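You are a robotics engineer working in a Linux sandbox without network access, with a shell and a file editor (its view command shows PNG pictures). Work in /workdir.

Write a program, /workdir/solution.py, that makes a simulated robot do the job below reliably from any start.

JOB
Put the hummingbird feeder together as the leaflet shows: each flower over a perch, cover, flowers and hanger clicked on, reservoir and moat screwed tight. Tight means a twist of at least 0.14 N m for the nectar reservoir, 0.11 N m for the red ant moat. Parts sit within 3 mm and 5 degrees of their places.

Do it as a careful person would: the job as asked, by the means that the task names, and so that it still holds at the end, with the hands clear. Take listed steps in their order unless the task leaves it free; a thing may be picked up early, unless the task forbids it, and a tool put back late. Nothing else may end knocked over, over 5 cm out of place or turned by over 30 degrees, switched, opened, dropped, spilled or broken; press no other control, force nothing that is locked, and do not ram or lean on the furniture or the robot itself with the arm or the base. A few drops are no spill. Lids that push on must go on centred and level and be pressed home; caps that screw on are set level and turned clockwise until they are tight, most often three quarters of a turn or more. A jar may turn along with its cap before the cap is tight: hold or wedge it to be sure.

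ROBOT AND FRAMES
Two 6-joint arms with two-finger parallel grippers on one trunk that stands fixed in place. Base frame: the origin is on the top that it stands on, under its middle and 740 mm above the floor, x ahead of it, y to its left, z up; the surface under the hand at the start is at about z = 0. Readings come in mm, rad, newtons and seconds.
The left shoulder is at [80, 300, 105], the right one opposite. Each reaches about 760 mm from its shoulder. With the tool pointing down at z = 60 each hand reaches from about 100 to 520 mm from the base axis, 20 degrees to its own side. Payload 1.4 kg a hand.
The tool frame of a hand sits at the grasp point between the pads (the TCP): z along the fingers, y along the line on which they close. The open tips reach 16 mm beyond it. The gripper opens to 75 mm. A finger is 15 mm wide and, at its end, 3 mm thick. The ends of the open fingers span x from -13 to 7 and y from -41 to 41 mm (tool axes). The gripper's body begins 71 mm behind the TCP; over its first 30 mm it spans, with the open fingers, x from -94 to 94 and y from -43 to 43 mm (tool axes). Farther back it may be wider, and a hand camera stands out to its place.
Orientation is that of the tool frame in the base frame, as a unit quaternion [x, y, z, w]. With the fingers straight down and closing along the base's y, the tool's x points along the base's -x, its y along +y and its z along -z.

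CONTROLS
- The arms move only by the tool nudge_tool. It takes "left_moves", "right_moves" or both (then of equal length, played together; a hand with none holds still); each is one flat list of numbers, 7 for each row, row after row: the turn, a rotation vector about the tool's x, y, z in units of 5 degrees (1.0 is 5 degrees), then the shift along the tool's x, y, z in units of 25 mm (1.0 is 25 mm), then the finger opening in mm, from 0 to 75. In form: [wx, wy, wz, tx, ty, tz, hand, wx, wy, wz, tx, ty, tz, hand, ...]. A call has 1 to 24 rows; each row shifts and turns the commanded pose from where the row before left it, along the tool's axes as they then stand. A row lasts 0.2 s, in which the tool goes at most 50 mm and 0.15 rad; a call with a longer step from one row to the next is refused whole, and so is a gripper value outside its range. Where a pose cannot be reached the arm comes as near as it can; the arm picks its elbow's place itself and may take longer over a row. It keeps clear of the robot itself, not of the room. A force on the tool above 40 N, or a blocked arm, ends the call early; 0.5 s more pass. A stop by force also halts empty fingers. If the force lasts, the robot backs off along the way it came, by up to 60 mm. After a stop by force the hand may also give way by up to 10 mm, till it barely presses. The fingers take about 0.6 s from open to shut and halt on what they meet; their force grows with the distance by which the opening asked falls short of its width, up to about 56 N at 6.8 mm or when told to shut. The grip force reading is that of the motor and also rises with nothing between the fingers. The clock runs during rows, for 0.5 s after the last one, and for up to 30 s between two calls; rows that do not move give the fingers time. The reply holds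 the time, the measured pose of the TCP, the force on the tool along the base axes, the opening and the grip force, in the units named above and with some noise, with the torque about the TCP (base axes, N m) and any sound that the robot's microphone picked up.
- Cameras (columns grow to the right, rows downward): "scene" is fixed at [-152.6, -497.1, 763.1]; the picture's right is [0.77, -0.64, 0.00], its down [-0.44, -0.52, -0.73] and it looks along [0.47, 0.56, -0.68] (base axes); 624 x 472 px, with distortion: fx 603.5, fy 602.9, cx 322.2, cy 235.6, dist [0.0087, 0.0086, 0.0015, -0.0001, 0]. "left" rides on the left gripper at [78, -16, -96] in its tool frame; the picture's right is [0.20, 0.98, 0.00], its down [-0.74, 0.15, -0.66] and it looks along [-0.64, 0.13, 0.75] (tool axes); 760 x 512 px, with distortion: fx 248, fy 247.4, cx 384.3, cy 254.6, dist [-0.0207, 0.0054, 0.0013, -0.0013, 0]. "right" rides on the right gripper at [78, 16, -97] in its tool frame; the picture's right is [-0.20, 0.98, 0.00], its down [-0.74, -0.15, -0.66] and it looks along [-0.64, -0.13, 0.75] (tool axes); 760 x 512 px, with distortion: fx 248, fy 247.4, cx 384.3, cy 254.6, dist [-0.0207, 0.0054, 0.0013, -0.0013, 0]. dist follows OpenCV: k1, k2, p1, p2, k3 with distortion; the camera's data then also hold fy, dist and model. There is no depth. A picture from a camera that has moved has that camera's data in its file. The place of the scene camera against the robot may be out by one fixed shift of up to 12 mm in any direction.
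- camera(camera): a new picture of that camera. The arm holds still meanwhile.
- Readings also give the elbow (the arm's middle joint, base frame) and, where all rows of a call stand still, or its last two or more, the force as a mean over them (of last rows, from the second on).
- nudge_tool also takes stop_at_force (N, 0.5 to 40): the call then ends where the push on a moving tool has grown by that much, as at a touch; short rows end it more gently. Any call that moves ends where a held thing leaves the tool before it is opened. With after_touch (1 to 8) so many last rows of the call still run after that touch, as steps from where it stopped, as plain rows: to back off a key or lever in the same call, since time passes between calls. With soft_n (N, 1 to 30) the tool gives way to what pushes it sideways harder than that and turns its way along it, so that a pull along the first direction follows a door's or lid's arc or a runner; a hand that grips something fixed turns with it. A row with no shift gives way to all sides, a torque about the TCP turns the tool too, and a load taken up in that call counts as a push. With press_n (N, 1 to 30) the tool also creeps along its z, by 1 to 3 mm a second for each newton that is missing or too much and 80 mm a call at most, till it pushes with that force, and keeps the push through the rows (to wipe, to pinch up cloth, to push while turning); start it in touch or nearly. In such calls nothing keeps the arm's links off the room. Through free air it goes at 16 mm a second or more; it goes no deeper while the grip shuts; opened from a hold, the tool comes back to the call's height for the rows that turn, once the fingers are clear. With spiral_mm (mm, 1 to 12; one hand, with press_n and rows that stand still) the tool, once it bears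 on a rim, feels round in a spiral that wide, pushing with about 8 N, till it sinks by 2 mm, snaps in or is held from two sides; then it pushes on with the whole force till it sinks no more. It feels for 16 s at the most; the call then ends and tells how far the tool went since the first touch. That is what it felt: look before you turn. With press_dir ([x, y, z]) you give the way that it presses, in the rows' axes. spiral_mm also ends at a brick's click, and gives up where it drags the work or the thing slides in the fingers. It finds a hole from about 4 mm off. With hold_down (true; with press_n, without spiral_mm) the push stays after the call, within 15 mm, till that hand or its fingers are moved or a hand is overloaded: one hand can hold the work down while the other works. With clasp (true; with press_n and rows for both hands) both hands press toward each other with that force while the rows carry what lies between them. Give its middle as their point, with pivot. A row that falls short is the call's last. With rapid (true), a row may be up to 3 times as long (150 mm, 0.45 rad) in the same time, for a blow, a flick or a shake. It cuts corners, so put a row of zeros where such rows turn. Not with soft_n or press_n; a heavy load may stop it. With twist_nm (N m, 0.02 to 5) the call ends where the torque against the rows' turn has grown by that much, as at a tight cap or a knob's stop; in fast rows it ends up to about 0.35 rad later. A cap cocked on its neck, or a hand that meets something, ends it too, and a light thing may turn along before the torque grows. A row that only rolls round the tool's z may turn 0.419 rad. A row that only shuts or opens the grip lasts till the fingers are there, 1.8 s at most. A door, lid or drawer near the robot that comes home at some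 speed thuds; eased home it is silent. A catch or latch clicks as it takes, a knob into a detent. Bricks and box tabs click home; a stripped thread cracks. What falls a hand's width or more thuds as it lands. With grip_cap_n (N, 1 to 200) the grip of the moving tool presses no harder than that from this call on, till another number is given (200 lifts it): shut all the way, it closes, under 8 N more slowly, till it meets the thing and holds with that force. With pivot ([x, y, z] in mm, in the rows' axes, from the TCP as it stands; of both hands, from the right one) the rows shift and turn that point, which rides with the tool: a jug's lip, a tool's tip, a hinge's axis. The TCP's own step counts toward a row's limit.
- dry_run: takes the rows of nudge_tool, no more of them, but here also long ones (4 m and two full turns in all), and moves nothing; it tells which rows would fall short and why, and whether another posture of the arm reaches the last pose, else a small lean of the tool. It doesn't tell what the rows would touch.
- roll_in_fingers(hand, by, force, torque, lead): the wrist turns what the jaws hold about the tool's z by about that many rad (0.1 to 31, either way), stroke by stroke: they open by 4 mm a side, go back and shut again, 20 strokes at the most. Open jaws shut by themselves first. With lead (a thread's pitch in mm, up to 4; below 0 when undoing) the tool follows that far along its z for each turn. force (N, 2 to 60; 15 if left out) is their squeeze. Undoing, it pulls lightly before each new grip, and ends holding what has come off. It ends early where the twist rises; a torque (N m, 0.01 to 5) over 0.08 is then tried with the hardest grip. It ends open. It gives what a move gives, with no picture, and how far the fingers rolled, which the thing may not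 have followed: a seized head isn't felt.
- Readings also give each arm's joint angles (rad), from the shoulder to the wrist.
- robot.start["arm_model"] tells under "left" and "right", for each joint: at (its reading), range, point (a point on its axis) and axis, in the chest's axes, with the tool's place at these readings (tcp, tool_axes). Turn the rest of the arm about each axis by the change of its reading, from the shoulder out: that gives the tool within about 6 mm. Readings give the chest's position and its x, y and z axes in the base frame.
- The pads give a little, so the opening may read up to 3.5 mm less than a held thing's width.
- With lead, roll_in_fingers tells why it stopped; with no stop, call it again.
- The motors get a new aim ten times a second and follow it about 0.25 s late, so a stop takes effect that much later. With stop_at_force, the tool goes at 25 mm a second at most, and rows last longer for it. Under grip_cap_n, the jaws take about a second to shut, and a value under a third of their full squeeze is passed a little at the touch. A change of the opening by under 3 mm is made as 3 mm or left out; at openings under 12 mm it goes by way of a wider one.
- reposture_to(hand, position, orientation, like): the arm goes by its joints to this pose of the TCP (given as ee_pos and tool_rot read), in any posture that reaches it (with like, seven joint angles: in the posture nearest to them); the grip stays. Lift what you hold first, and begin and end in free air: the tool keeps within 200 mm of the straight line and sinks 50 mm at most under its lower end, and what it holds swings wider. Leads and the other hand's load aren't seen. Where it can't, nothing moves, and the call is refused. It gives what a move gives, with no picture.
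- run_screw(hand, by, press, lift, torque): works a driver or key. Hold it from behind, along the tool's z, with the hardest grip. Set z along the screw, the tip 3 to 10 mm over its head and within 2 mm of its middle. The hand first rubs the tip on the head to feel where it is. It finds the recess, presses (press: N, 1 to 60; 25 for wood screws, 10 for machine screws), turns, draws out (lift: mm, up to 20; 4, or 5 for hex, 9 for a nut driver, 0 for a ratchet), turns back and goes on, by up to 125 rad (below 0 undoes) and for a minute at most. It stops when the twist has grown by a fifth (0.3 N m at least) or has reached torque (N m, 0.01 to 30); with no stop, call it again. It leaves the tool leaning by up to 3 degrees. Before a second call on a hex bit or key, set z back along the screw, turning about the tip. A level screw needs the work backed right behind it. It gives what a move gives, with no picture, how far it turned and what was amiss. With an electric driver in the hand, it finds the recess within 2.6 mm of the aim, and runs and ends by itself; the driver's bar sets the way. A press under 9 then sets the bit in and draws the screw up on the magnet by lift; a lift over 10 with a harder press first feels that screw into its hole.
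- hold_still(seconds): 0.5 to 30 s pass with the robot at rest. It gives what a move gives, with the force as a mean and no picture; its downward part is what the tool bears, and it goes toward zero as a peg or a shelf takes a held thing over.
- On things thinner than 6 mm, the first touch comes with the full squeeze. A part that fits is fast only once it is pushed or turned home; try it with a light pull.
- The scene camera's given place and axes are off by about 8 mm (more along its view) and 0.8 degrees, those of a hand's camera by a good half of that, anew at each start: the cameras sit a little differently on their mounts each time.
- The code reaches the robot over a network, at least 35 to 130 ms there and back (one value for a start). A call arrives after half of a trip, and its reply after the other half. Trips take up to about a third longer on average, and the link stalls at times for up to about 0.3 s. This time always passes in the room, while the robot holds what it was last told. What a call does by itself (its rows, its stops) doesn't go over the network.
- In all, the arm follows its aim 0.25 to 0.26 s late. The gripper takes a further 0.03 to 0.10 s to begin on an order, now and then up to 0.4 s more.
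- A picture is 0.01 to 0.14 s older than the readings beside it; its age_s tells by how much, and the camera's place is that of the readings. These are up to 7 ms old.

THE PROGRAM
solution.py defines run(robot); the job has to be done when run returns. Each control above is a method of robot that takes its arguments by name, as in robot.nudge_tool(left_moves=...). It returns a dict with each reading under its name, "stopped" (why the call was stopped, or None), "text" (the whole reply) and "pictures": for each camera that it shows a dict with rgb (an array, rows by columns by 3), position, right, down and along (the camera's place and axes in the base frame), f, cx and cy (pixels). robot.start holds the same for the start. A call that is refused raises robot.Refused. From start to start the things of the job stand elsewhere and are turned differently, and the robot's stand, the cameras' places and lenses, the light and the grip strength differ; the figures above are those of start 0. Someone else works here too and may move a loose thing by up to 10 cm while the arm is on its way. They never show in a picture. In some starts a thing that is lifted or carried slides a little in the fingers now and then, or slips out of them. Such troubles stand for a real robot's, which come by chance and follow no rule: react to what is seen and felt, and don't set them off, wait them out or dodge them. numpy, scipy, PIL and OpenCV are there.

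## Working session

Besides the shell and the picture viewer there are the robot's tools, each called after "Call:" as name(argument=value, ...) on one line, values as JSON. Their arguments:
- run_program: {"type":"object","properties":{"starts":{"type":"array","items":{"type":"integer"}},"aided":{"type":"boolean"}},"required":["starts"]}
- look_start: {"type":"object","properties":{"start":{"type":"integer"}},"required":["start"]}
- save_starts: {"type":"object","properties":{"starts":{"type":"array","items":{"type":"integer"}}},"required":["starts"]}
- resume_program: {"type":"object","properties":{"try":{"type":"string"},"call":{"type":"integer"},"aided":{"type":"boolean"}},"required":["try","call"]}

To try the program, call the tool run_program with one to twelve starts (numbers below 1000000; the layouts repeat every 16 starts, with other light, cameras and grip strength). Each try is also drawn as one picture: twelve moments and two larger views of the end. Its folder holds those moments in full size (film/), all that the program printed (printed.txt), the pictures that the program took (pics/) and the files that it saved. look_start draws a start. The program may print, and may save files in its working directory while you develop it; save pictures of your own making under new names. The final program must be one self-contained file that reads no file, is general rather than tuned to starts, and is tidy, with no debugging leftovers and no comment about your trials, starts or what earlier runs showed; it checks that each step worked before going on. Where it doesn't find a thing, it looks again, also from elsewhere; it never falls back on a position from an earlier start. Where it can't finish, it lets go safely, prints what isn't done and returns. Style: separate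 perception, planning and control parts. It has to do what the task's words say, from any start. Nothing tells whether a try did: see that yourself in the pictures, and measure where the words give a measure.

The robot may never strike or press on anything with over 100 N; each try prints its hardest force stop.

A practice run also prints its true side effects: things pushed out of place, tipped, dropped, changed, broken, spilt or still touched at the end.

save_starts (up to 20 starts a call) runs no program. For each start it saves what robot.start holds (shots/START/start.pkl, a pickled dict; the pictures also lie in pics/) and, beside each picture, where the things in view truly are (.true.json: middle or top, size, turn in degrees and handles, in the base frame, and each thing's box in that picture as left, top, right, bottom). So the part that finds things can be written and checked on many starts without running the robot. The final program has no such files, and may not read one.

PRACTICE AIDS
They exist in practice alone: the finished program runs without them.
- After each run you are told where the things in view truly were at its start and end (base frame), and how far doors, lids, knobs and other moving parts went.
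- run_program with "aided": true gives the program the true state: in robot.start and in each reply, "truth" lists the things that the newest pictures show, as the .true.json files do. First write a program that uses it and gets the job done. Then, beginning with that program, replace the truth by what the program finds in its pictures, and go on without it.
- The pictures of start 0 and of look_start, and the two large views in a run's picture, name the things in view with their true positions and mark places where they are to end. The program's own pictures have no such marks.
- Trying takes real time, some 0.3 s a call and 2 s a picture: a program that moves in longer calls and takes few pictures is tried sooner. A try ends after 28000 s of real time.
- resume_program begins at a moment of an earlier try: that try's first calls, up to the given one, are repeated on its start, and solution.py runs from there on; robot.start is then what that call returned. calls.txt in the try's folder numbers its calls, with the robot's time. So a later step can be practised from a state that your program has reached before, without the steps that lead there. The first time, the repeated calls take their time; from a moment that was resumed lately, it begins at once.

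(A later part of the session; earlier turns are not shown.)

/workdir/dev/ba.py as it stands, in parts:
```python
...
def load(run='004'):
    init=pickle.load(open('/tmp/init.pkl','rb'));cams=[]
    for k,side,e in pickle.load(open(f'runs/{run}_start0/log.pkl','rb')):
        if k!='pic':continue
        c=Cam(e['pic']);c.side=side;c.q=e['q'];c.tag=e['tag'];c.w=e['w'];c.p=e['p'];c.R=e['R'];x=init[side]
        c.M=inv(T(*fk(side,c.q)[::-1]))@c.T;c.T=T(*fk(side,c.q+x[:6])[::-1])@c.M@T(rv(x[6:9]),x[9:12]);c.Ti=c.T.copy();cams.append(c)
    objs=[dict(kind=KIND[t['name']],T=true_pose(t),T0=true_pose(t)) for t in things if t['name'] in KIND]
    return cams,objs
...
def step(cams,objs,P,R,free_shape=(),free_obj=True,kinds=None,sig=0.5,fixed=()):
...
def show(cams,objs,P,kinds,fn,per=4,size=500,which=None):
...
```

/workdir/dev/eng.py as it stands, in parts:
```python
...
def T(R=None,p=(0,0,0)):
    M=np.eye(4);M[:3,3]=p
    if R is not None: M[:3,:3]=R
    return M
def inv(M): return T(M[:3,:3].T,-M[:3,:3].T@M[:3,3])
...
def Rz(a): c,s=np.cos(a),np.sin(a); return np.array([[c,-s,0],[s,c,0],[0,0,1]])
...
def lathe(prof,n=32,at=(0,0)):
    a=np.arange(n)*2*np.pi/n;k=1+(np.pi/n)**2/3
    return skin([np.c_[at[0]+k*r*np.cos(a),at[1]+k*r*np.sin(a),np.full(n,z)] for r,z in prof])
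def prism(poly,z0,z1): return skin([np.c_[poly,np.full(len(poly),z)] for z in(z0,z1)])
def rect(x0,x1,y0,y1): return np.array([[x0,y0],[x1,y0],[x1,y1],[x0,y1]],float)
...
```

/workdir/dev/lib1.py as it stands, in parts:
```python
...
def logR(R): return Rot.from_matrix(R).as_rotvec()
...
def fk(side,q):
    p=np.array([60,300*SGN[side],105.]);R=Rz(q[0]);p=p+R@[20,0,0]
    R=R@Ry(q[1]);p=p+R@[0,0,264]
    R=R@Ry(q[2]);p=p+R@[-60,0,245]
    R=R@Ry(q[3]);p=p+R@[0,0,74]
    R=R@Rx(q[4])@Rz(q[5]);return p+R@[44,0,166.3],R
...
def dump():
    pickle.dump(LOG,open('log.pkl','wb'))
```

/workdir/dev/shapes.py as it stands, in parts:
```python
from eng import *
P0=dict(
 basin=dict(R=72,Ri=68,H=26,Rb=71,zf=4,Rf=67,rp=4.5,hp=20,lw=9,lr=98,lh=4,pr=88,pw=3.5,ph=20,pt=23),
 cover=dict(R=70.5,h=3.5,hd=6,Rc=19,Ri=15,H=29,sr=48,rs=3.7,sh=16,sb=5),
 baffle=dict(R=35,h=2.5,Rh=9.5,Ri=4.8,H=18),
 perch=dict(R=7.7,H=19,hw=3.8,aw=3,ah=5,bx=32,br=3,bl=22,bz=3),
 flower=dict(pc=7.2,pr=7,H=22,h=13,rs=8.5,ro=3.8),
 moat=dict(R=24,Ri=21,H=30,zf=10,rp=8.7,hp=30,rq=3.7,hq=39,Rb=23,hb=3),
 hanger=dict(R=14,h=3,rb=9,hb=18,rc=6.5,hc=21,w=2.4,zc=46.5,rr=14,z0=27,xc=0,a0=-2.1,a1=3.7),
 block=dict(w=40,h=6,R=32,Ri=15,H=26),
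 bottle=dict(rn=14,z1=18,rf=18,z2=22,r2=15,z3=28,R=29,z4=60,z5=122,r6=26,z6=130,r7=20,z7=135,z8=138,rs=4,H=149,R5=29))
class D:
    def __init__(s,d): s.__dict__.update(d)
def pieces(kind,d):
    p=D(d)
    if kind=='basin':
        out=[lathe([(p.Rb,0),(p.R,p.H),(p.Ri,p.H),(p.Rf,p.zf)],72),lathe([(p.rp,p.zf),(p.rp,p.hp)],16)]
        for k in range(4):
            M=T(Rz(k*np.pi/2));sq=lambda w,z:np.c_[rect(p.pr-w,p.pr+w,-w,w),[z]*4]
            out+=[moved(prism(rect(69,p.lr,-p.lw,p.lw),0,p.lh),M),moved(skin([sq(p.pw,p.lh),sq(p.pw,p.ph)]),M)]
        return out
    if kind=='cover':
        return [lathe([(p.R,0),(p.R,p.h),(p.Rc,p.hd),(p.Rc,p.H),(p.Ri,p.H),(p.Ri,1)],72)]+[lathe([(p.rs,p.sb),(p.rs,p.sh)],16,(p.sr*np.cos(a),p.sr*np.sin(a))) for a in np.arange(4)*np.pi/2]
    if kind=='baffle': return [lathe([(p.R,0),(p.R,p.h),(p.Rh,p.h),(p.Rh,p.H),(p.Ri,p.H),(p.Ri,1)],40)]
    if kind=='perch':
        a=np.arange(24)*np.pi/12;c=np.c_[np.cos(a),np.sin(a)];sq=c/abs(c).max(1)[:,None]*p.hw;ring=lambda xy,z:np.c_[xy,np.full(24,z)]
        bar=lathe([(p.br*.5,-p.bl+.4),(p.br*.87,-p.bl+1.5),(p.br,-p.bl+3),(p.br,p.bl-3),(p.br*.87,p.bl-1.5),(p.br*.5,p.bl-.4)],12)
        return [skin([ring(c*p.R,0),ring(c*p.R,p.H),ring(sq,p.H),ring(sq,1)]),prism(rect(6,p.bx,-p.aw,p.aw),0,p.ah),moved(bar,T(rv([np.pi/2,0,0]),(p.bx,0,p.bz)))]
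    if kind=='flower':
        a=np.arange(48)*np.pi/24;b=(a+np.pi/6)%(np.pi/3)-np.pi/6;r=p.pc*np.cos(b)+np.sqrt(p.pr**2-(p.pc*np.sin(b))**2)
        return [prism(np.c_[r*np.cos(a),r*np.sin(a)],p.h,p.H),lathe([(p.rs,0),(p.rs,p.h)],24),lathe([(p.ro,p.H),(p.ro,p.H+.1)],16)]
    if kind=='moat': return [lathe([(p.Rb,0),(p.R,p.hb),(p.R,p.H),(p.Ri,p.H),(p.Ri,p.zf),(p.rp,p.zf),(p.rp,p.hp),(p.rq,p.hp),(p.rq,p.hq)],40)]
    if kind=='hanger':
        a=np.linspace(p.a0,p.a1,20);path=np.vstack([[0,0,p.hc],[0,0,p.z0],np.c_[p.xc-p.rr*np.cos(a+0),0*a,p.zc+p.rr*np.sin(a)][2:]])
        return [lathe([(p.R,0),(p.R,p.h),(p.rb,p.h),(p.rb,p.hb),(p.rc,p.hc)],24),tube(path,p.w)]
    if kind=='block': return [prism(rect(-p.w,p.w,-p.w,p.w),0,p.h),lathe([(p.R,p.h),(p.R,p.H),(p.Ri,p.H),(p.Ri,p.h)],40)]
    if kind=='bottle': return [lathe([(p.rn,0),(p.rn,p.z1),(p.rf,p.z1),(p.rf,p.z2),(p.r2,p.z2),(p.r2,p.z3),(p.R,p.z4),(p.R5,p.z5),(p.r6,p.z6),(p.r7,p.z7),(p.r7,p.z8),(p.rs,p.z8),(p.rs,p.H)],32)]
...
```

View /tmp/a.png

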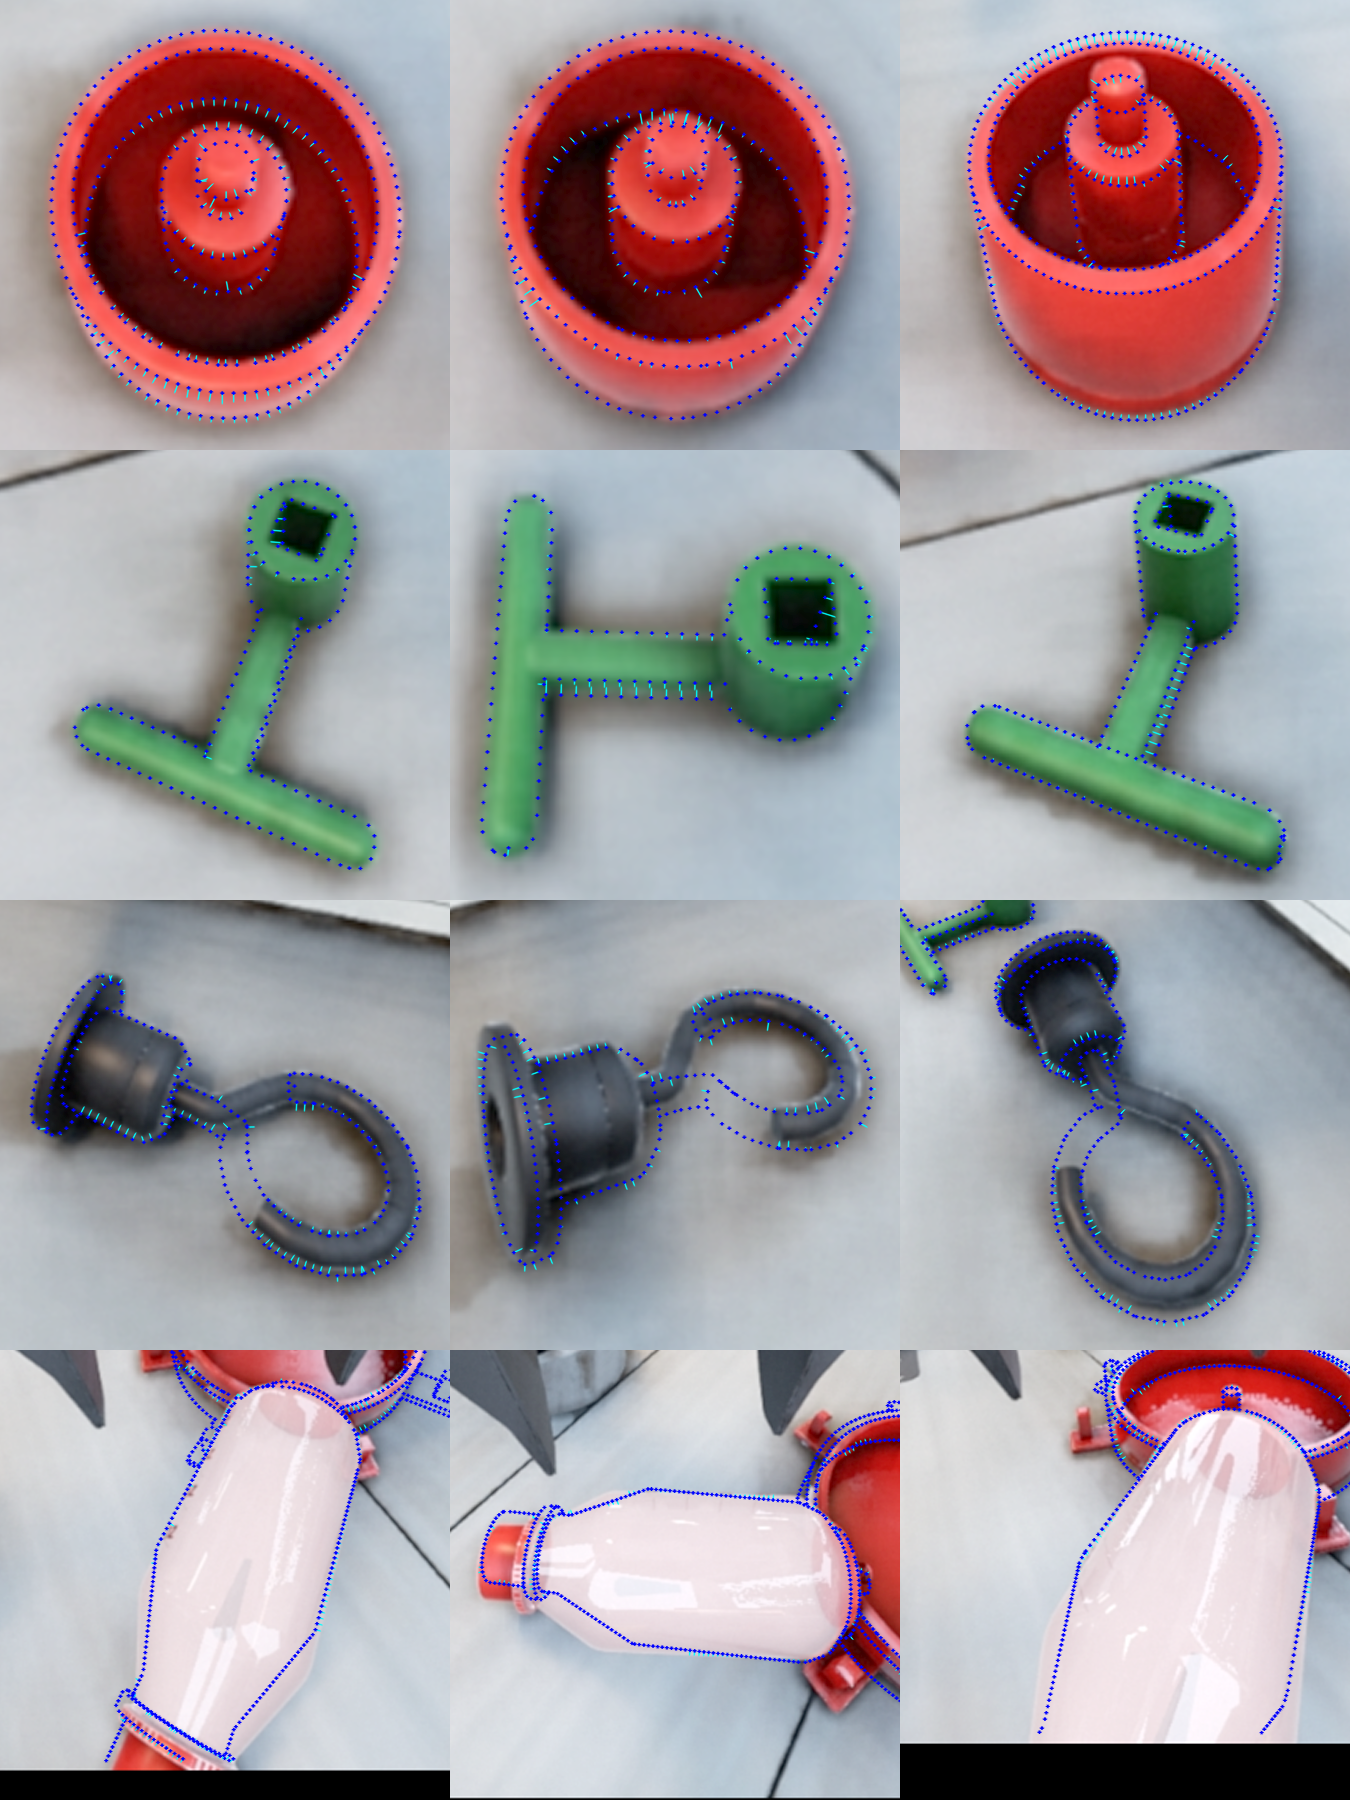

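View /tmp/b.png

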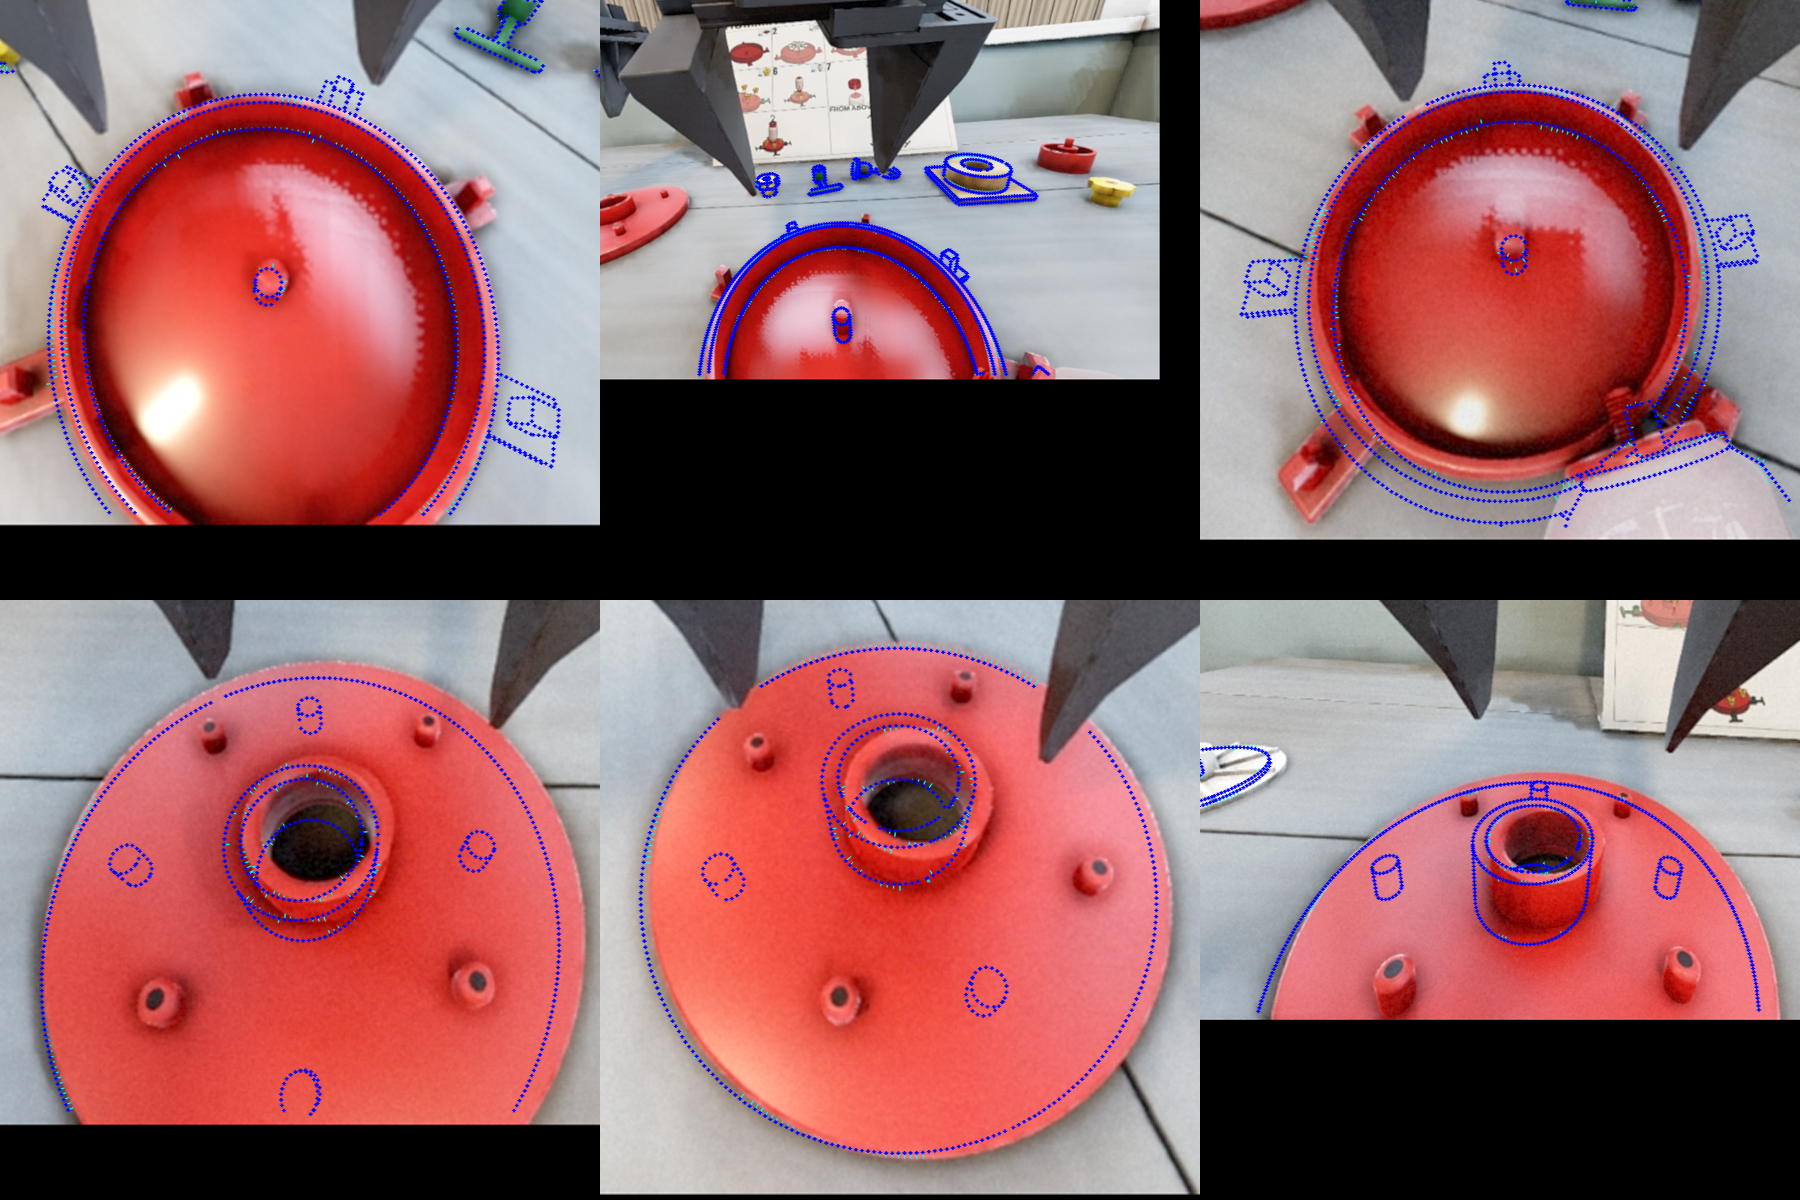

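```bash
cd /workdir; python3 - <<'E'
s=open('dev/shapes.py').read()
s=s.replace("basin=dict(R=72,Ri=68,H=26,Rb=71,zf=4,Rf=67,rp=4.5,hp=20,lw=9,lr=98,lh=4,pr=88,pw=3.5,ph=20,pt=23)","basin=dict(R=68,Ri=64,H=26,Rb=67,zf=4,Rf=63,rp=4.2,hp=21,lw=8,lr=94,lh=4,pr=85,pw=3.3,ph=20)")
s=s.replace("M=T(Rz(k*np.pi/2))","M=T(Rz(k*np.pi/2+np.pi/4))").replace("rect(69,p.lr","rect(65,p.lr").replace("for a in np.arange(4)*np.pi/2]","for a in np.arange(4)*np.pi/2+np.pi/4]")
s=s.replace("p.xc-p.rr*np.cos(a+0),0*a,p.zc+p.rr*np.sin(a)][2:]","p.xc+p.rr*np.cos(a+0),0*a,p.zc+p.rr*np.sin(a)]").replace("a0=-2.1,a1=3.7","a0=-0.7,a1=3.5").replace("z0=27","z0=29")
s=s.replace("prism(rect(6,p.bx,-p.aw,p.aw),0,p.ah)","prism(rect(6,p.bx,-p.aw,p.aw),p.a2,p.ah)").replace("aw=3,ah=5","aw=2.8,ah=5,a2=1.5")
s=s.replace("z4=60","z4=54").replace("H=30,zf=10","H=28,zf=6").replace("hp=30,rq=3.7,hq=39","hp=29,rq=3.7,hq=40").replace("rn=14,z1=18,rf=18","rn=12.5,z1=16,rf=16").replace("z2=22,r2=15,z3=28","z2=20,r2=13,z3=24")
open('dev/shapes.py','w').write(s)
E
cat > /tmp/t.py <<'E'
import sys;sys.path.insert(0,'/workdir/dev')
from ba import *
cams,objs=load();P=copy.deepcopy(P0)
t0=time.time()
for R in(20,16,12,10,8,8): step(cams,objs,P,R,free_obj=R<9,kinds=['basin','cover','flower','perch','baffle','moat','block'] if R>9 else None)
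fixed=[('basin','H'),('cover','H'),('baffle','H'),('flower','H'),('perch','H'),('block','H'),('bottle','H')]
for R in(6,6,5,4,4,3,3,3,2,2,2,2): step(cams,objs,P,R,free_shape=list(P),fixed=fixed)
print(time.time()-t0)
for k in P: print(k,{n:round(float(v),2) for n,v in P[k].items()})
for o in objs: D_=inv(o['T0'])@o['T'];print(o['kind'],D_[:3,3].round(2),np.degrees(logR(D_[:3,:3])).round(1))
pickle.dump(([c.T for c in cams],objs,P),open('/tmp/ba.pkl','wb'))
show(cams,objs,P,['moat','hanger','bottle'],'/tmp/a.png',3,450)
show(cams,objs,P,['basin','cover'],'/tmp/b.png',3,600)
E
export OMP_NUM_THREADS=1; python3 /tmp/t.py
```

```text
R 20 med 4.726 39676
R 16 med 2.46 40062
R 12 med 1.727 40013
R 10 med 1.462 39732
R 8 med 1.358 43420
R 8 med 1.219 43599
R 6 med 1.076 42488
R 6 med 0.742 42916
R 5 med 0.605 42580
R 4 med 0.528 41945
R 4 med 0.491 41928
R 3 med 0.435 40886
R 3 med 0.398 40885
R 3 med 0.387 41086
R 2 med 0.355 39420
R 2 med 0.341 39439
R 2 med 0.333 39449
R 2 med 0.325 39278
20.0528883934021
basin {'R': 67.02, 'Ri': 64.01, 'H': 26.0, 'Rb': 67.19, 'zf': 5.18, 'Rf': 63.5, 'rp': 5.03, 'hp': 19.46, 'lw': 8.53, 'lr': 92.29, 'lh': 4.15, 'pr': 83.96, 'pw': 3.43, 'ph': 20.67}
cover {'R': 71.58, 'h': 9.34, 'hd': 10.58, 'Rc': 18.92, 'Ri': 14.67, 'H': 29.0, 'sr': 49.31, 'rs': 1.94, 'sh': 20.28, 'sb': 6.58}
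baffle {'R': 38.04, 'h': 1.0, 'Rh': 11.04, 'Ri': 5.42, 'H': 18.0}
perch {'R': 7.84, 'H': 19.0, 'hw': 3.69, 'aw': 2.95, 'ah': 4.84, 'a2': 4.71, 'bx': 31.91, 'br': 2.84, 'bl': 21.88, 'bz': 3.13}
flower {'pc': 0.22, 'pr': 13.31, 'H': 22.0, 'h': 14.75, 'rs': 8.69, 'ro': 3.71}
moat {'R': 24.87, 'Ri': 21.79, 'H': 25.83, 'zf': 4.22, 'rp': 9.2, 'hp': 28.02, 'rq': 3.93, 'hq': 39.06, 'Rb': 23.64, 'hb': 0.42}
hanger {'R': 14.73, 'h': 0.09, 'rb': 8.47, 'hb': 16.85, 'rc': 8.45, 'hc': 17.97, 'w': 2.21, 'zc': 45.61, 'rr': 13.92, 'z0': 27.08, 'xc': 0.57, 'a0': -0.71, 'a1': 3.56}
block {'w': 39.79, 'h': 7.06, 'R': 29.9, 'Ri': 14.71, 'H': 26.0}
bottle {'rn': 13.89, 'z1': 17.12, 'rf': 18.31, 'z2': 17.19, 'r2': 12.73, 'z3': 19.65, 'R': 28.8, 'z4': 50.56, 'z5': 121.34, 'r6': 23.69, 'z6': 129.09, 'r7': 18.59, 'z7': 132.51, 'z8': 135.29, 'rs': 3.79, 'H': 149.0, 'R5': 29.04}
basin [-0.43 -0.14 -0.  ] [-0.  -0.   0.5]
baffle [-0.49  0.48  0.01] [-0.  -0.   0.2]
perch [ 0.02  0.02 -0.  ] [ 0. -0.  0.]
perch [-0.32  0.4  -0.  ] [0. 0. 0.]
perch [-0.55  0.14 -0.  ] [ 0.  -0.   0.6]
perch [-0.29  0.2   0.  ] [ 0.  -0.   0.6]
cover [-0.63  0.34 -0.  ] [-0.  -0.   0.3]
flower [-0.5  -0.35  0.  ] [ 0.  -0.  -0.1]
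flower [0.62 0.05 0.  ] [ 0.  0. -0.]
flower [ 0.06 -0.19 -0.  ] [ 0. -0. -0.]
flower [0.42 0.22 0.  ] [-0.  0.  0.]
bottle [-4.28 -1.19  0.81] [-1.   3.3 -3.6]
moat [ 0.04  0.3  -0.  ] [-0.  -0.   0.1]
hanger [0.46 0.06 0.82] [ 0.4 -0.7 -0. ]
block [0.31 0.2  0.  ] [-0.  -0.   0.2]
```

View /tmp/a.png

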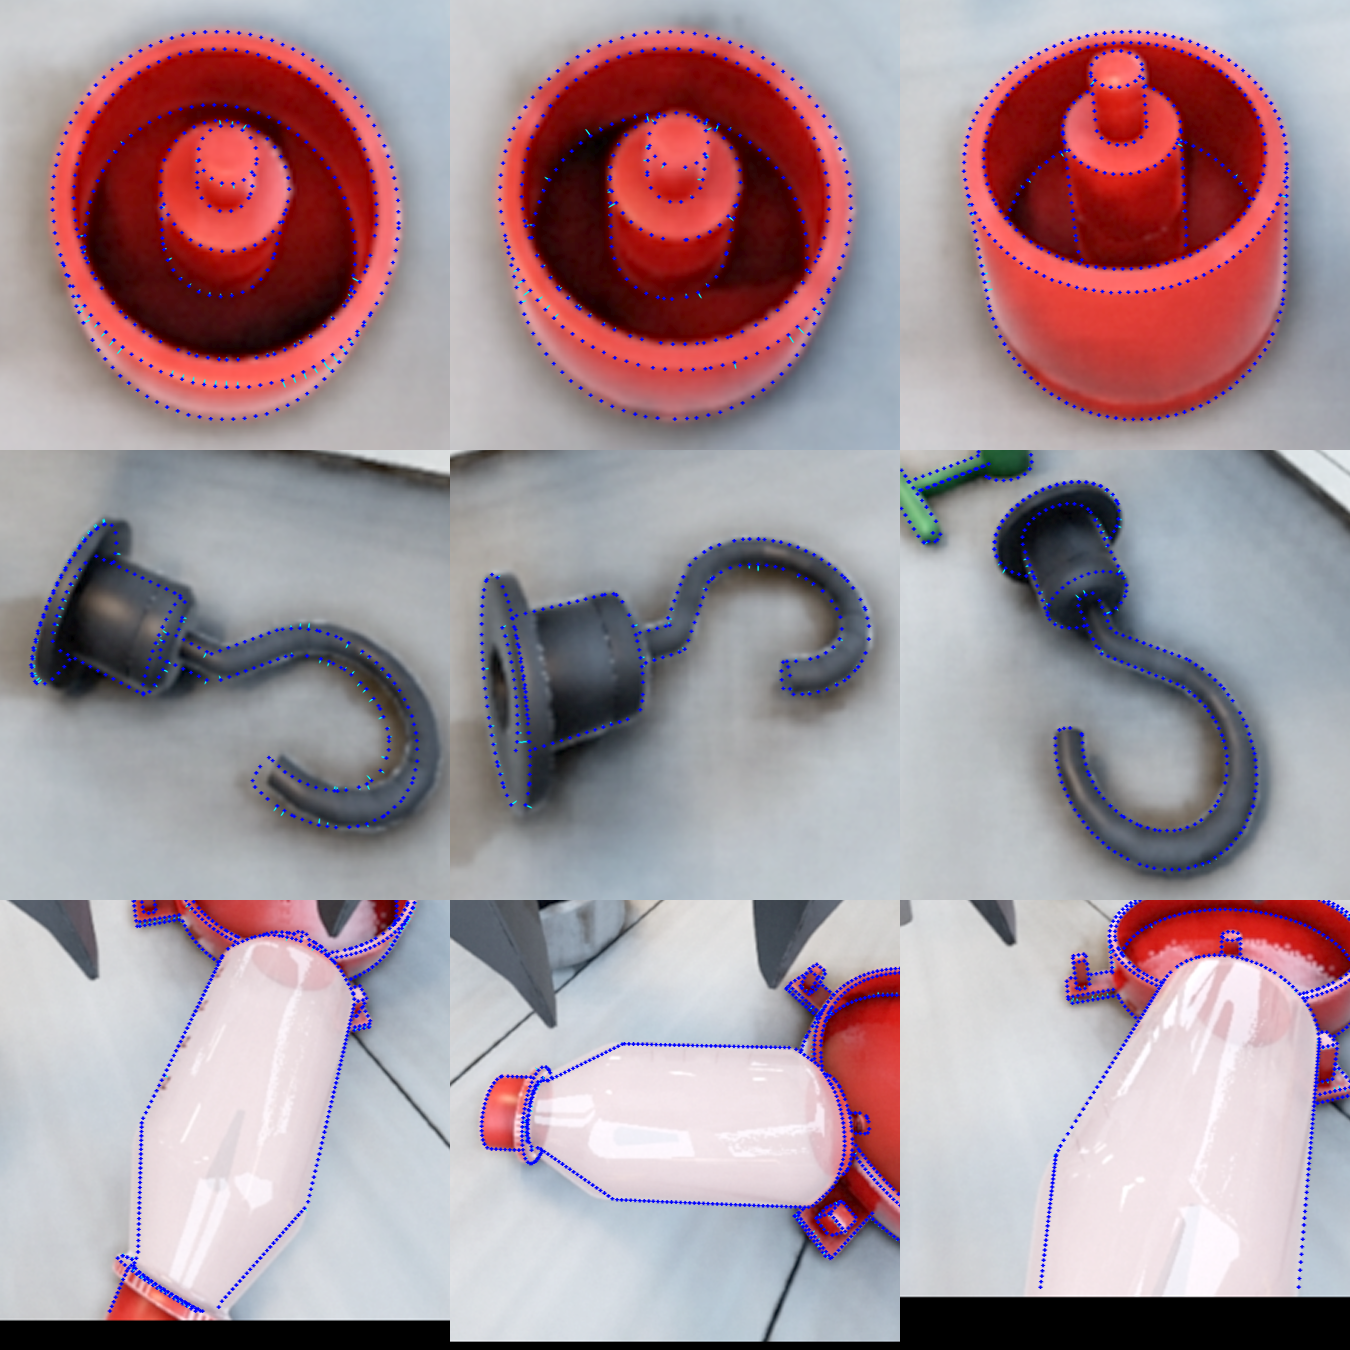

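View /tmp/b.png

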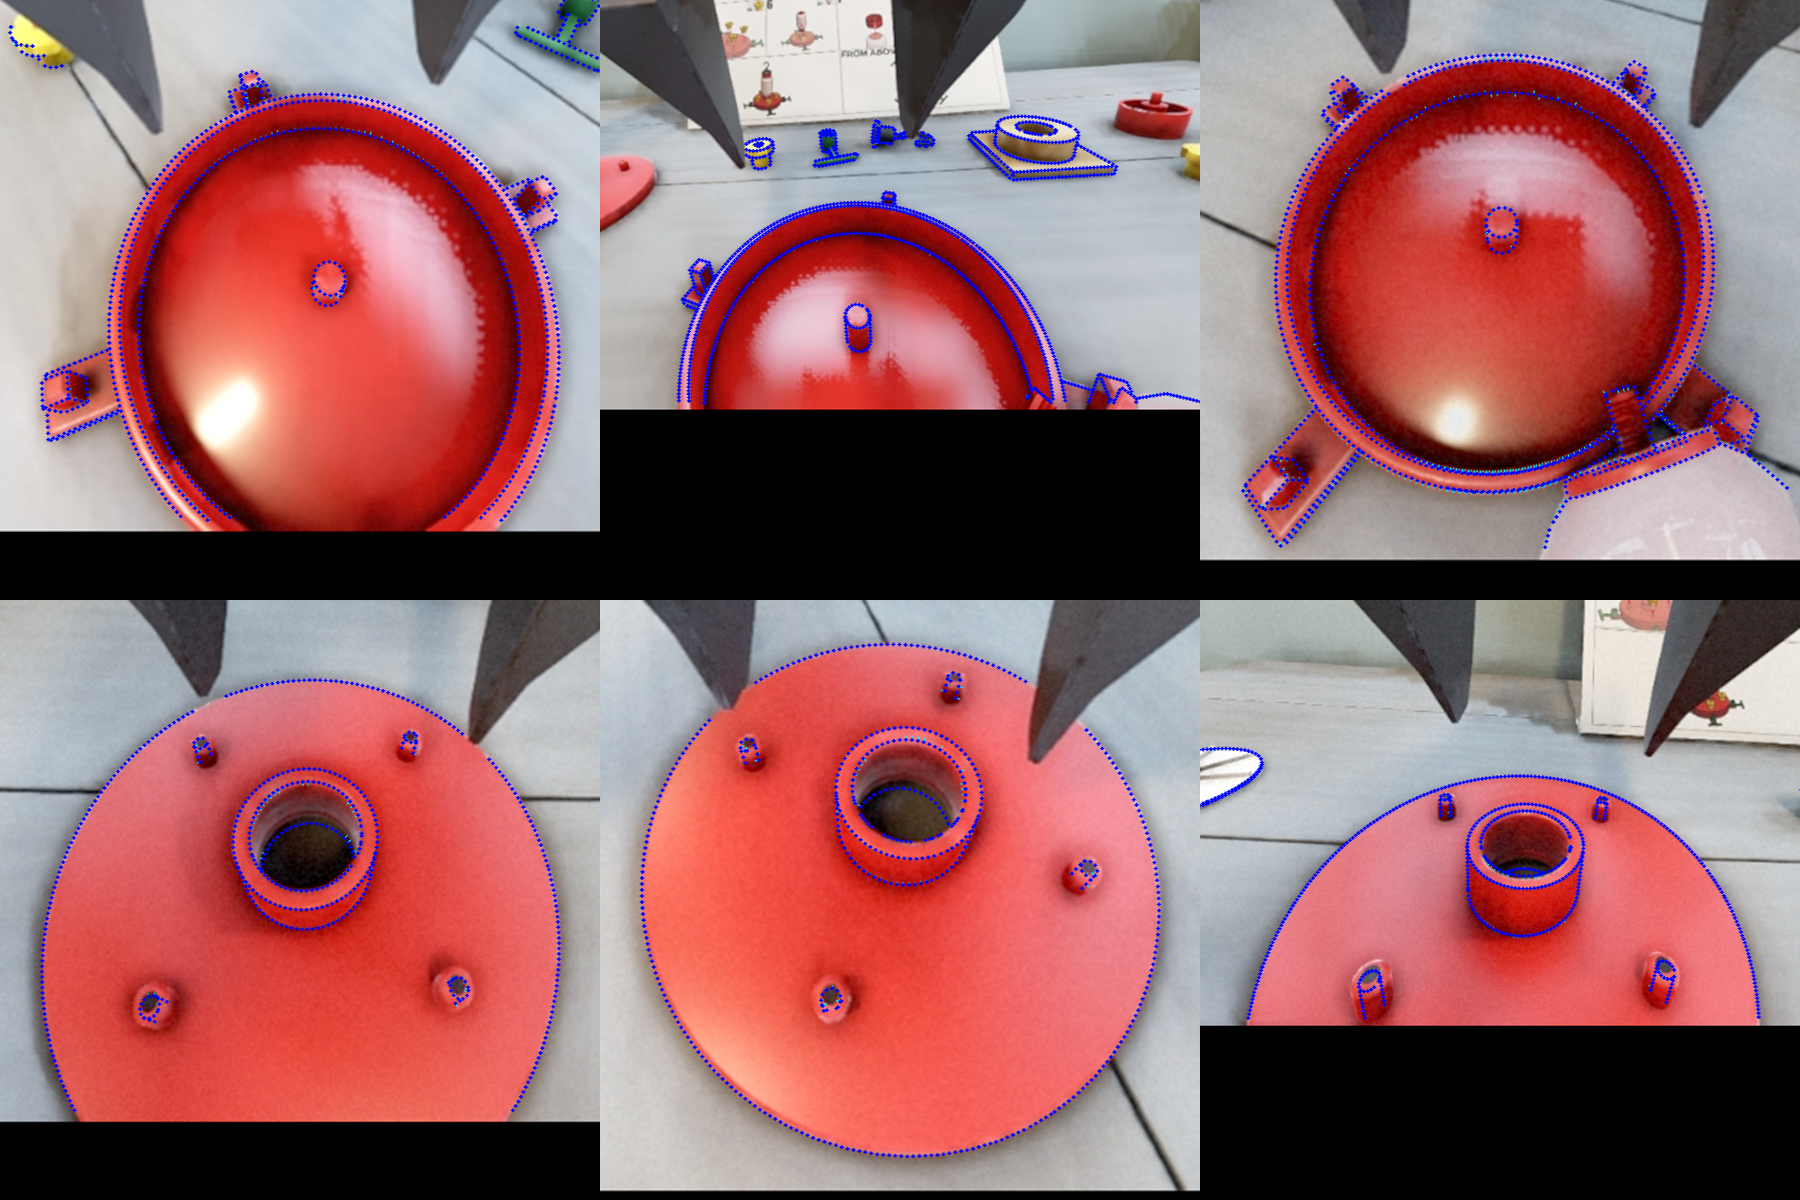

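```bash
cd /workdir; python3 - <<'E'
s=open('dev/shapes.py').read()
import re
a=s.index('P0=dict(');b=s.index('class D:')
s=s[:a]+'''P0=dict(
 basin=dict(R=67,Ri=64,H=26,Rb=67,zf=5,Rf=63.5,rp=5,hp=19.5,lw=8.5,lr=92.3,lh=4.1,pr=84,pw=3.4,ph=20.7),
 cover=dict(R=70.5,h0=6,h=9.5,hd=10.5,Rc=18.7,Ri=14.5,H=29,sr=48.5,rs=3.8,sh=18.5,st=20,rd=2),
 baffle=dict(R=35,h=2.5,Rh=10,Ri=5.3,H=18),
 perch=dict(R=7.8,H=19,hw=3.7,aw=2.9,ah=5,a2=2.5,bx=32,br=2.9,bl=22,bz=3),
 flower=dict(pc=7.2,pr=7,H=22,h=14,rs=8.7,ro=3.7),
 moat=dict(R=24,Ri=21,H=26,zf=4.5,rp=9,hp=28,rq=3.8,hq=39.5),
 hanger=dict(R=14,h=3,rb=8.5,hb=17,rc=6.5,hc=19.5,w=2.2,zc=46,rr=14,z0=27.5,a0=-0.7,a1=3.56),
 block=dict(w=40,h=7,R=30,Ri=14.7,H=26),
 bottle=dict(rn=13.9,z1=17,rf=18.3,z2=21,r2=14.5,z3=25,R=29,z4=50,z5=121.3,r6=25,z6=129,r7=18.6,z7=132.5,z8=135.3,rs=3.8,H=149))
'''+s[b:]
s=s.replace("lathe([(p.R,0),(p.R,p.h),(p.Rc,p.hd)","lathe([(p.R,p.h0),(p.R,p.h),(p.Rc,p.hd)").replace("lathe([(p.rs,p.sb),(p.rs,p.sh)],16","lathe([(p.rs,p.h),(p.rs,p.sh),(3,p.st),(p.rd,p.st),(p.rd,p.st+.1)],16")
s=s.replace("(p.Rb,0),(p.R,p.hb),(p.R,p.H),(p.Ri,p.H),(p.Ri,p.zf),(p.rp","(p.R,0),(p.R,p.H),(p.Ri,p.H),(p.Ri,p.zf),(p.rp").replace("p.xc+","").replace("p.R5","p.R")
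s=s.replace("b=(a+np.pi/6)%(np.pi/3)-np.pi/6","b=(a+PH)%(np.pi/3)-np.pi/6").replace("class D:","PH=np.pi/6\nclass D:")
open('dev/shapes.py','w').write(s)
E
cat > /tmp/t.py <<'E'
import sys;sys.path.insert(0,'/workdir/dev')
from ba import *
cams,objs=load();P=copy.deepcopy(P0)
Ts,objs,_=pickle.load(open('/tmp/ba.pkl','rb'))
for c,t in zip(cams,Ts):
    if c.tag not in('hanger','white baffle ring'): c.T=t
fixed=[('basin','H'),('cover','H'),('cover','R'),('baffle','R'),('moat','R'),('hanger','R'),('block','w'),('bottle','R'),('baffle','H'),('flower','H'),('perch','H'),('block','H'),('bottle','H')]
for R in(12,10,8,6,4,3): step(cams,objs,P,R)
for R in(3,3,3,2,2,2,2,2): step(cams,objs,P,R,free_shape=[k for k in P if k!='flower'],fixed=fixed)
for k in P: print(k,{n:round(float(v),2) for n,v in P[k].items()})
pickle.dump(([c.T for c in cams],objs,P),open('/tmp/ba2.pkl','wb'))
pickle.dump([dict(T=c.T,H=c.H,q=c.q,side=c.side,M=c.M,tag=c.tag) for c in cams],open('/tmp/poses.pkl','wb'))
show(cams,objs,P,['flower','baffle','bottle'],'/tmp/a.png',4,400)
for c in cams:
    Tt=c.T@inv(c.M);p,R=fk(c.side,c.q);S=np.sqrt(np.diag(np.linalg.inv(c.H)))
    print(c.side[0],c.tag[:8],np.degrees(c.q).round(0),(Tt[:3,3]-p).round(1),np.degrees(logR(R.T@Tt[:3,:3])).round(1),np.degrees(S[:3].max()).round(2),S[3:].max().round(2))
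E
export OMP_NUM_THREADS=1; python3 /tmp/t.py | tail -68
```

```text
R 2 med 0.377 38827
R 2 med 0.375 38857
basin {'R': 67.08, 'Ri': 64.03, 'H': 26.0, 'Rb': 66.99, 'zf': 5.16, 'Rf': 63.54, 'rp': 5.0, 'hp': 19.58, 'lw': 8.53, 'lr': 92.29, 'lh': 4.3, 'pr': 83.98, 'pw': 3.42, 'ph': 20.72}
cover {'R': 70.5, 'h0': 4.54, 'h': 11.02, 'hd': 11.66, 'Rc': 18.8, 'Ri': 14.28, 'H': 29.0, 'sr': 48.53, 'rs': 3.69, 'sh': 20.25, 'st': 21.59, 'rd': 1.71}
baffle {'R': 35.0, 'h': 4.19, 'Rh': 10.2, 'Ri': 5.55, 'H': 18.0}
perch {'R': 7.79, 'H': 19.0, 'hw': 3.68, 'aw': 2.93, 'ah': 4.89, 'a2': 4.67, 'bx': 31.75, 'br': 2.83, 'bl': 21.81, 'bz': 3.24}
flower {'pc': 7.2, 'pr': 7.0, 'H': 22.0, 'h': 14.0, 'rs': 8.7, 'ro': 3.7}
moat {'R': 24.0, 'Ri': 21.39, 'H': 26.16, 'zf': 4.32, 'rp': 9.02, 'hp': 28.23, 'rq': 3.85, 'hq': 39.13}
hanger {'R': 14.0, 'h': 2.8, 'rb': 8.42, 'hb': 17.67, 'rc': 8.28, 'hc': 18.46, 'w': 2.21, 'zc': 45.98, 'rr': 13.88, 'z0': 27.68, 'a0': -0.72, 'a1': 3.59}
block {'w': 40.0, 'h': 6.9, 'R': 29.96, 'Ri': 14.76, 'H': 26.0}
bottle {'rn': 13.84, 'z1': 17.08, 'rf': 18.58, 'z2': 20.13, 'r2': 14.47, 'z3': 25.7, 'R': 29.0, 'z4': 46.09, 'z5': 121.52, 'r6': 23.14, 'z6': 129.69, 'r7': 18.53, 'z7': 132.52, 'z8': 135.37, 'rs': 3.77, 'H': 149.0}
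r red ant  [ 2. 46. 52. 82. -0.  1.] [ 4.4 -1.2 -3.1] [-1.3 -1.5 -2. ] 0.18 0.41
r red ant  [-6. 32. 75. 74. -0. 61.] [-0.1 -2.9 -1.8] [-0.5  0.2 -2.4] 0.19 0.48
r red ant  [ 10.  32.  76.  73.  -1. -61.] [ 1.9  4.9 -3. ] [ 0.5 -2.1 -2.4] 0.16 0.51
r red ant  [  2.  16. 101.  34.  -0.  -1.] [1.  0.4 1.4] [-1.4 -0.8 -2.5] 0.15 0.3
r red ant  [ 3. 19. 96. 47. 22. 47.] [-0.1 -3.3  0.7] [-0.5  0.3 -2. ] 0.17 0.35
r red ant  [  1.  19.  97.  46. -22. -47.] [1.2 3.6 2.6] [-0.1 -1.4 -2.6] 0.06 0.17
r yellow f [10. 26. 88. 67. -1. -1.] [ 2.4  0.9 -0.5] [-0.5 -1.3 -2.5] 0.13 0.35
r yellow f [  0.  15. 103.  63.  -0.  59.] [ 1.2 -2.7  0.7] [-1.3  0.1 -2.7] 0.12 0.37
r yellow f [ 21.  14. 104.  63.  -1. -59.] [ 0.8  3.7 -1. ] [ 0.6 -1.5 -2.3] 0.05 0.17
r yellow f [ 10.  -1. 122.  30.  -0.  -1.] [0.3 1.  3. ] [-0.6 -1.  -2.7] 0.08 0.2
r yellow f [ 12.   2. 118.  42.  22.  47.] [-0.7 -1.3  2.3] [-0.9 -0.  -2.3] 0.08 0.22
r yellow f [  9.   2. 118.  42. -23. -47.] [-0.   2.8  2.7] [ 0.3 -1.2 -2.9] 0.06 0.19
r green pe [-7. 22. 93. 65. -0. -0.] [ 3.5 -1.5 -0.5] [-1.2 -1.4 -2.5] 0.15 0.39
r green pe [-18.  12. 107.  62.  -0.  59.] [ 0.4 -3.   1.5] [-0.3 -0.3 -1.9] 0.21 0.54
r green pe [  4.  12. 107.  62.  -0. -58.] [ 2.3  3.2 -0.7] [ 0.8 -1.8 -2.3] 0.1 0.34
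r green pe [ -7.  -4. 125.  31.  -0.  -1.] [ 1.5 -0.1  2.8] [-1.  -1.1 -2.4] 0.09 0.22
r green pe [ -6.  -1. 120.  43.  22.  47.] [-0.3 -2.6  2.1] [-0.7  0.4 -1.8] 0.17 0.36
r green pe [ -8.  -1. 120.  43. -23. -47.] [0.6 1.8 3.1] [ 0.2 -1.5 -2.8] 0.1 0.34
r drying b [23. 45. 56. 77. -1. -2.] [ 4.8  4.5 -1.6] [-0.6 -2.5 -3.2] 0.06 0.15
r drying b [15. 31. 81. 69. -0. 61.] [ 0.8 -2.2  0.2] [-0.9 -0.3 -2.5] 0.11 0.31
r drying b [ 32.  31.  80.  70.  -0. -61.] [-1.2  3.8 -0.7] [ 0.8 -0.8 -2.1] 0.08 0.26
r drying b [ 23.  15. 103.  34.  -0.  -1.] [-1.   0.4  2.3] [-0.2 -0.5 -2.6] 0.09 0.21
r drying b [24. 18. 98. 46. 22. 47.] [-0.6 -1.1  2.3] [-0.7 -0.5 -2.4] 0.07 0.16
r drying b [ 22.  18.  98.  45. -22. -46.] [-1.5  2.1  2.1] [ 0.6 -0.9 -2.8] 0.05 0.15
r hanger [34. 34. 77. 41. -1. -1.] [0.4 2.  1. ] [-0.1 -0.9 -2.8] 0.24 0.56
r hanger [35. 37. 70. 55. 22. 46.] [ 0.5 -1.7 -0.3] [-0.  -0.4 -2.3] 0.08 0.16
r hanger [ 33.  37.  70.  54. -22. -46.] [-1.5  3.  -0.4] [ 0.4 -0.6 -2.7] 0.06 0.16
r nectar r [68. 12. 98. 70. -1. -1.] [-1.4  7.9 -6.6] [ 0.8 -0.8 -2.5] 0.14 0.56
r nectar r [ 55.   2. 109.  70.  -0.  57.] [-1.2  3.7 -2.9] [-0.1 -1.4 -2.4] 0.12 0.42
r nectar r [ 80.   2. 109.  69.  -0. -57.] [-6.7  6.2 -5.6] [ 1.  -0.2 -2. ] 0.09 0.26
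r nectar r [ 68. -15. 126.  40.  -0.  -0.] [-4.1  4.9 -1.4] [ 0.7 -1.  -3.2] 0.08 0.33
r nectar r [ 69. -11. 122.  50.  23.  47.] [-2.3  2.9 -1. ] [ 0.3 -1.5 -2.6] 0.09 0.29
r nectar r [ 66. -12. 122.  50. -23. -47.] [-4.7  5.7 -1.4] [ 1.2 -0.3 -3.1] 0.07 0.15
r feeder b [59. 44. 50. 87. -1. -1.] [-0.9  7.2 -6.9] [ 0.8 -0.8 -2.4] 0.1 0.32
r feeder b [51. 29. 75. 77. -0. 61.] [ 0.5  2.7 -4.7] [-0.3 -0.9 -2.4] 0.05 0.19
r feeder b [ 68.  29.  74.  77.  -0. -61.] [-4.6  7.1 -6.8] [ 1.3 -0.  -1.9] 0.08 0.21
r feeder b [ 60.  12. 100.  39.  -1.  -1.] [-0.7  4.2 -0.1] [-0.3  0.3 -3.3] 0.08 0.22
r feeder b [61. 16. 94. 51. 22. 47.] [-0.1  3.2 -1.3] [ 0.  -1.1 -2.4] 0.05 0.16
r feeder b [ 58.  16.  94.  51. -22. -47.] [-3.   6.2 -2.6] [ 1.   0.1 -2.8] 0.1 0.25
l feeder c [-6. 26. 87. 67.  0. -0.] [ 2.6 -1.8 -8.9] [ 0.5 -3.9  5.5] 0.05 0.14
l feeder c [-17.  15. 103.  63.   0.  59.] [  0.6 -12.5  -8.3] [-2.7 -2.4  5.7] 0.05 0.15
l feeder c [  4.  14. 104.  63.   0. -59.] [-3.2  2.7 -7.8] [ 3.3 -1.4  5.6] 0.06 0.19
l feeder c [ -6.  -1. 122.  31.   1.  -0.] [ 2.8 -3.1  1.8] [ 0.4 -3.1  5.8] 0.05 0.12
l feeder c [ -6.   3. 117.  42.  22.  47.] [ 3.3 -8.4  0.6] [-2.4 -2.5  6.9] 0.05 0.12
l feeder c [ -8.   2. 118.  42. -22. -47.] [ 0.   2.7 -0.4] [ 2.4 -1.5  4.5] 0.08 0.2
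l white ba [23. 50. 49. 80. -1. -2.] [16.1 -7.  -2.3] [-0.6 -4.3  5.9] 1.31 2.25
l white ba [15. 34. 76. 72. -0. 61.] [ 9.2 -9.9 -5. ] [-3.8 -1.4  8.8] 0.15 0.44
l white ba [ 32.  34.  76.  71.  -0. -61.] [12.6 -2.9 -1.1] [ 3.  -1.9  6.9] 0.89 2.38
l white ba [ 23.  18. 100.  33.  -0.  -1.] [12.4 -7.1 -1.5] [-0.2 -3.3  6.4] 1.5 2.55
l white ba [25. 21. 94. 46. 22. 47.] [ 8.3 -8.   0.5] [-1.8 -1.6  8.2] 0.15 0.4
l white ba [ 22.  21.  94.  47. -22. -47.] [10.6 -3.9  4.9] [ 3.2 -3.8  4.3] 1.45 2.7
l feeder b [-56.  34.  67.  79.  -0.  -0.] [ -1.7 -18.5  -9.6] [-0.1 -3.5  5.5] 0.05 0.15
l feeder b [-65.  21.  87.  74.  -0.  60.] [ -9.1 -22.7 -10. ] [-3.  -1.8  5.3] 0.08 0.25
l feeder b [-46.  20.  87.  73.  -0. -60.] [ -2.1 -11.2  -8.1] [ 3.1 -1.8  5.7] 0.06 0.22
l feeder b [-56.   5. 108.  38.   0.  -1.] [ -0.5 -19.8   1.4] [-0.1 -3.2  5.7] 0.06 0.14
l feeder b [-55.   8. 103.  49.  22.  47.] [ -6.5 -24.8   0.5] [-2.8 -2.1  7. ] 0.06 0.14
l feeder b [-57.   8. 104.  49. -22. -47.] [ -0.1 -13.9   0. ] [ 2.3 -2.   4.5] 0.05 0.18
```

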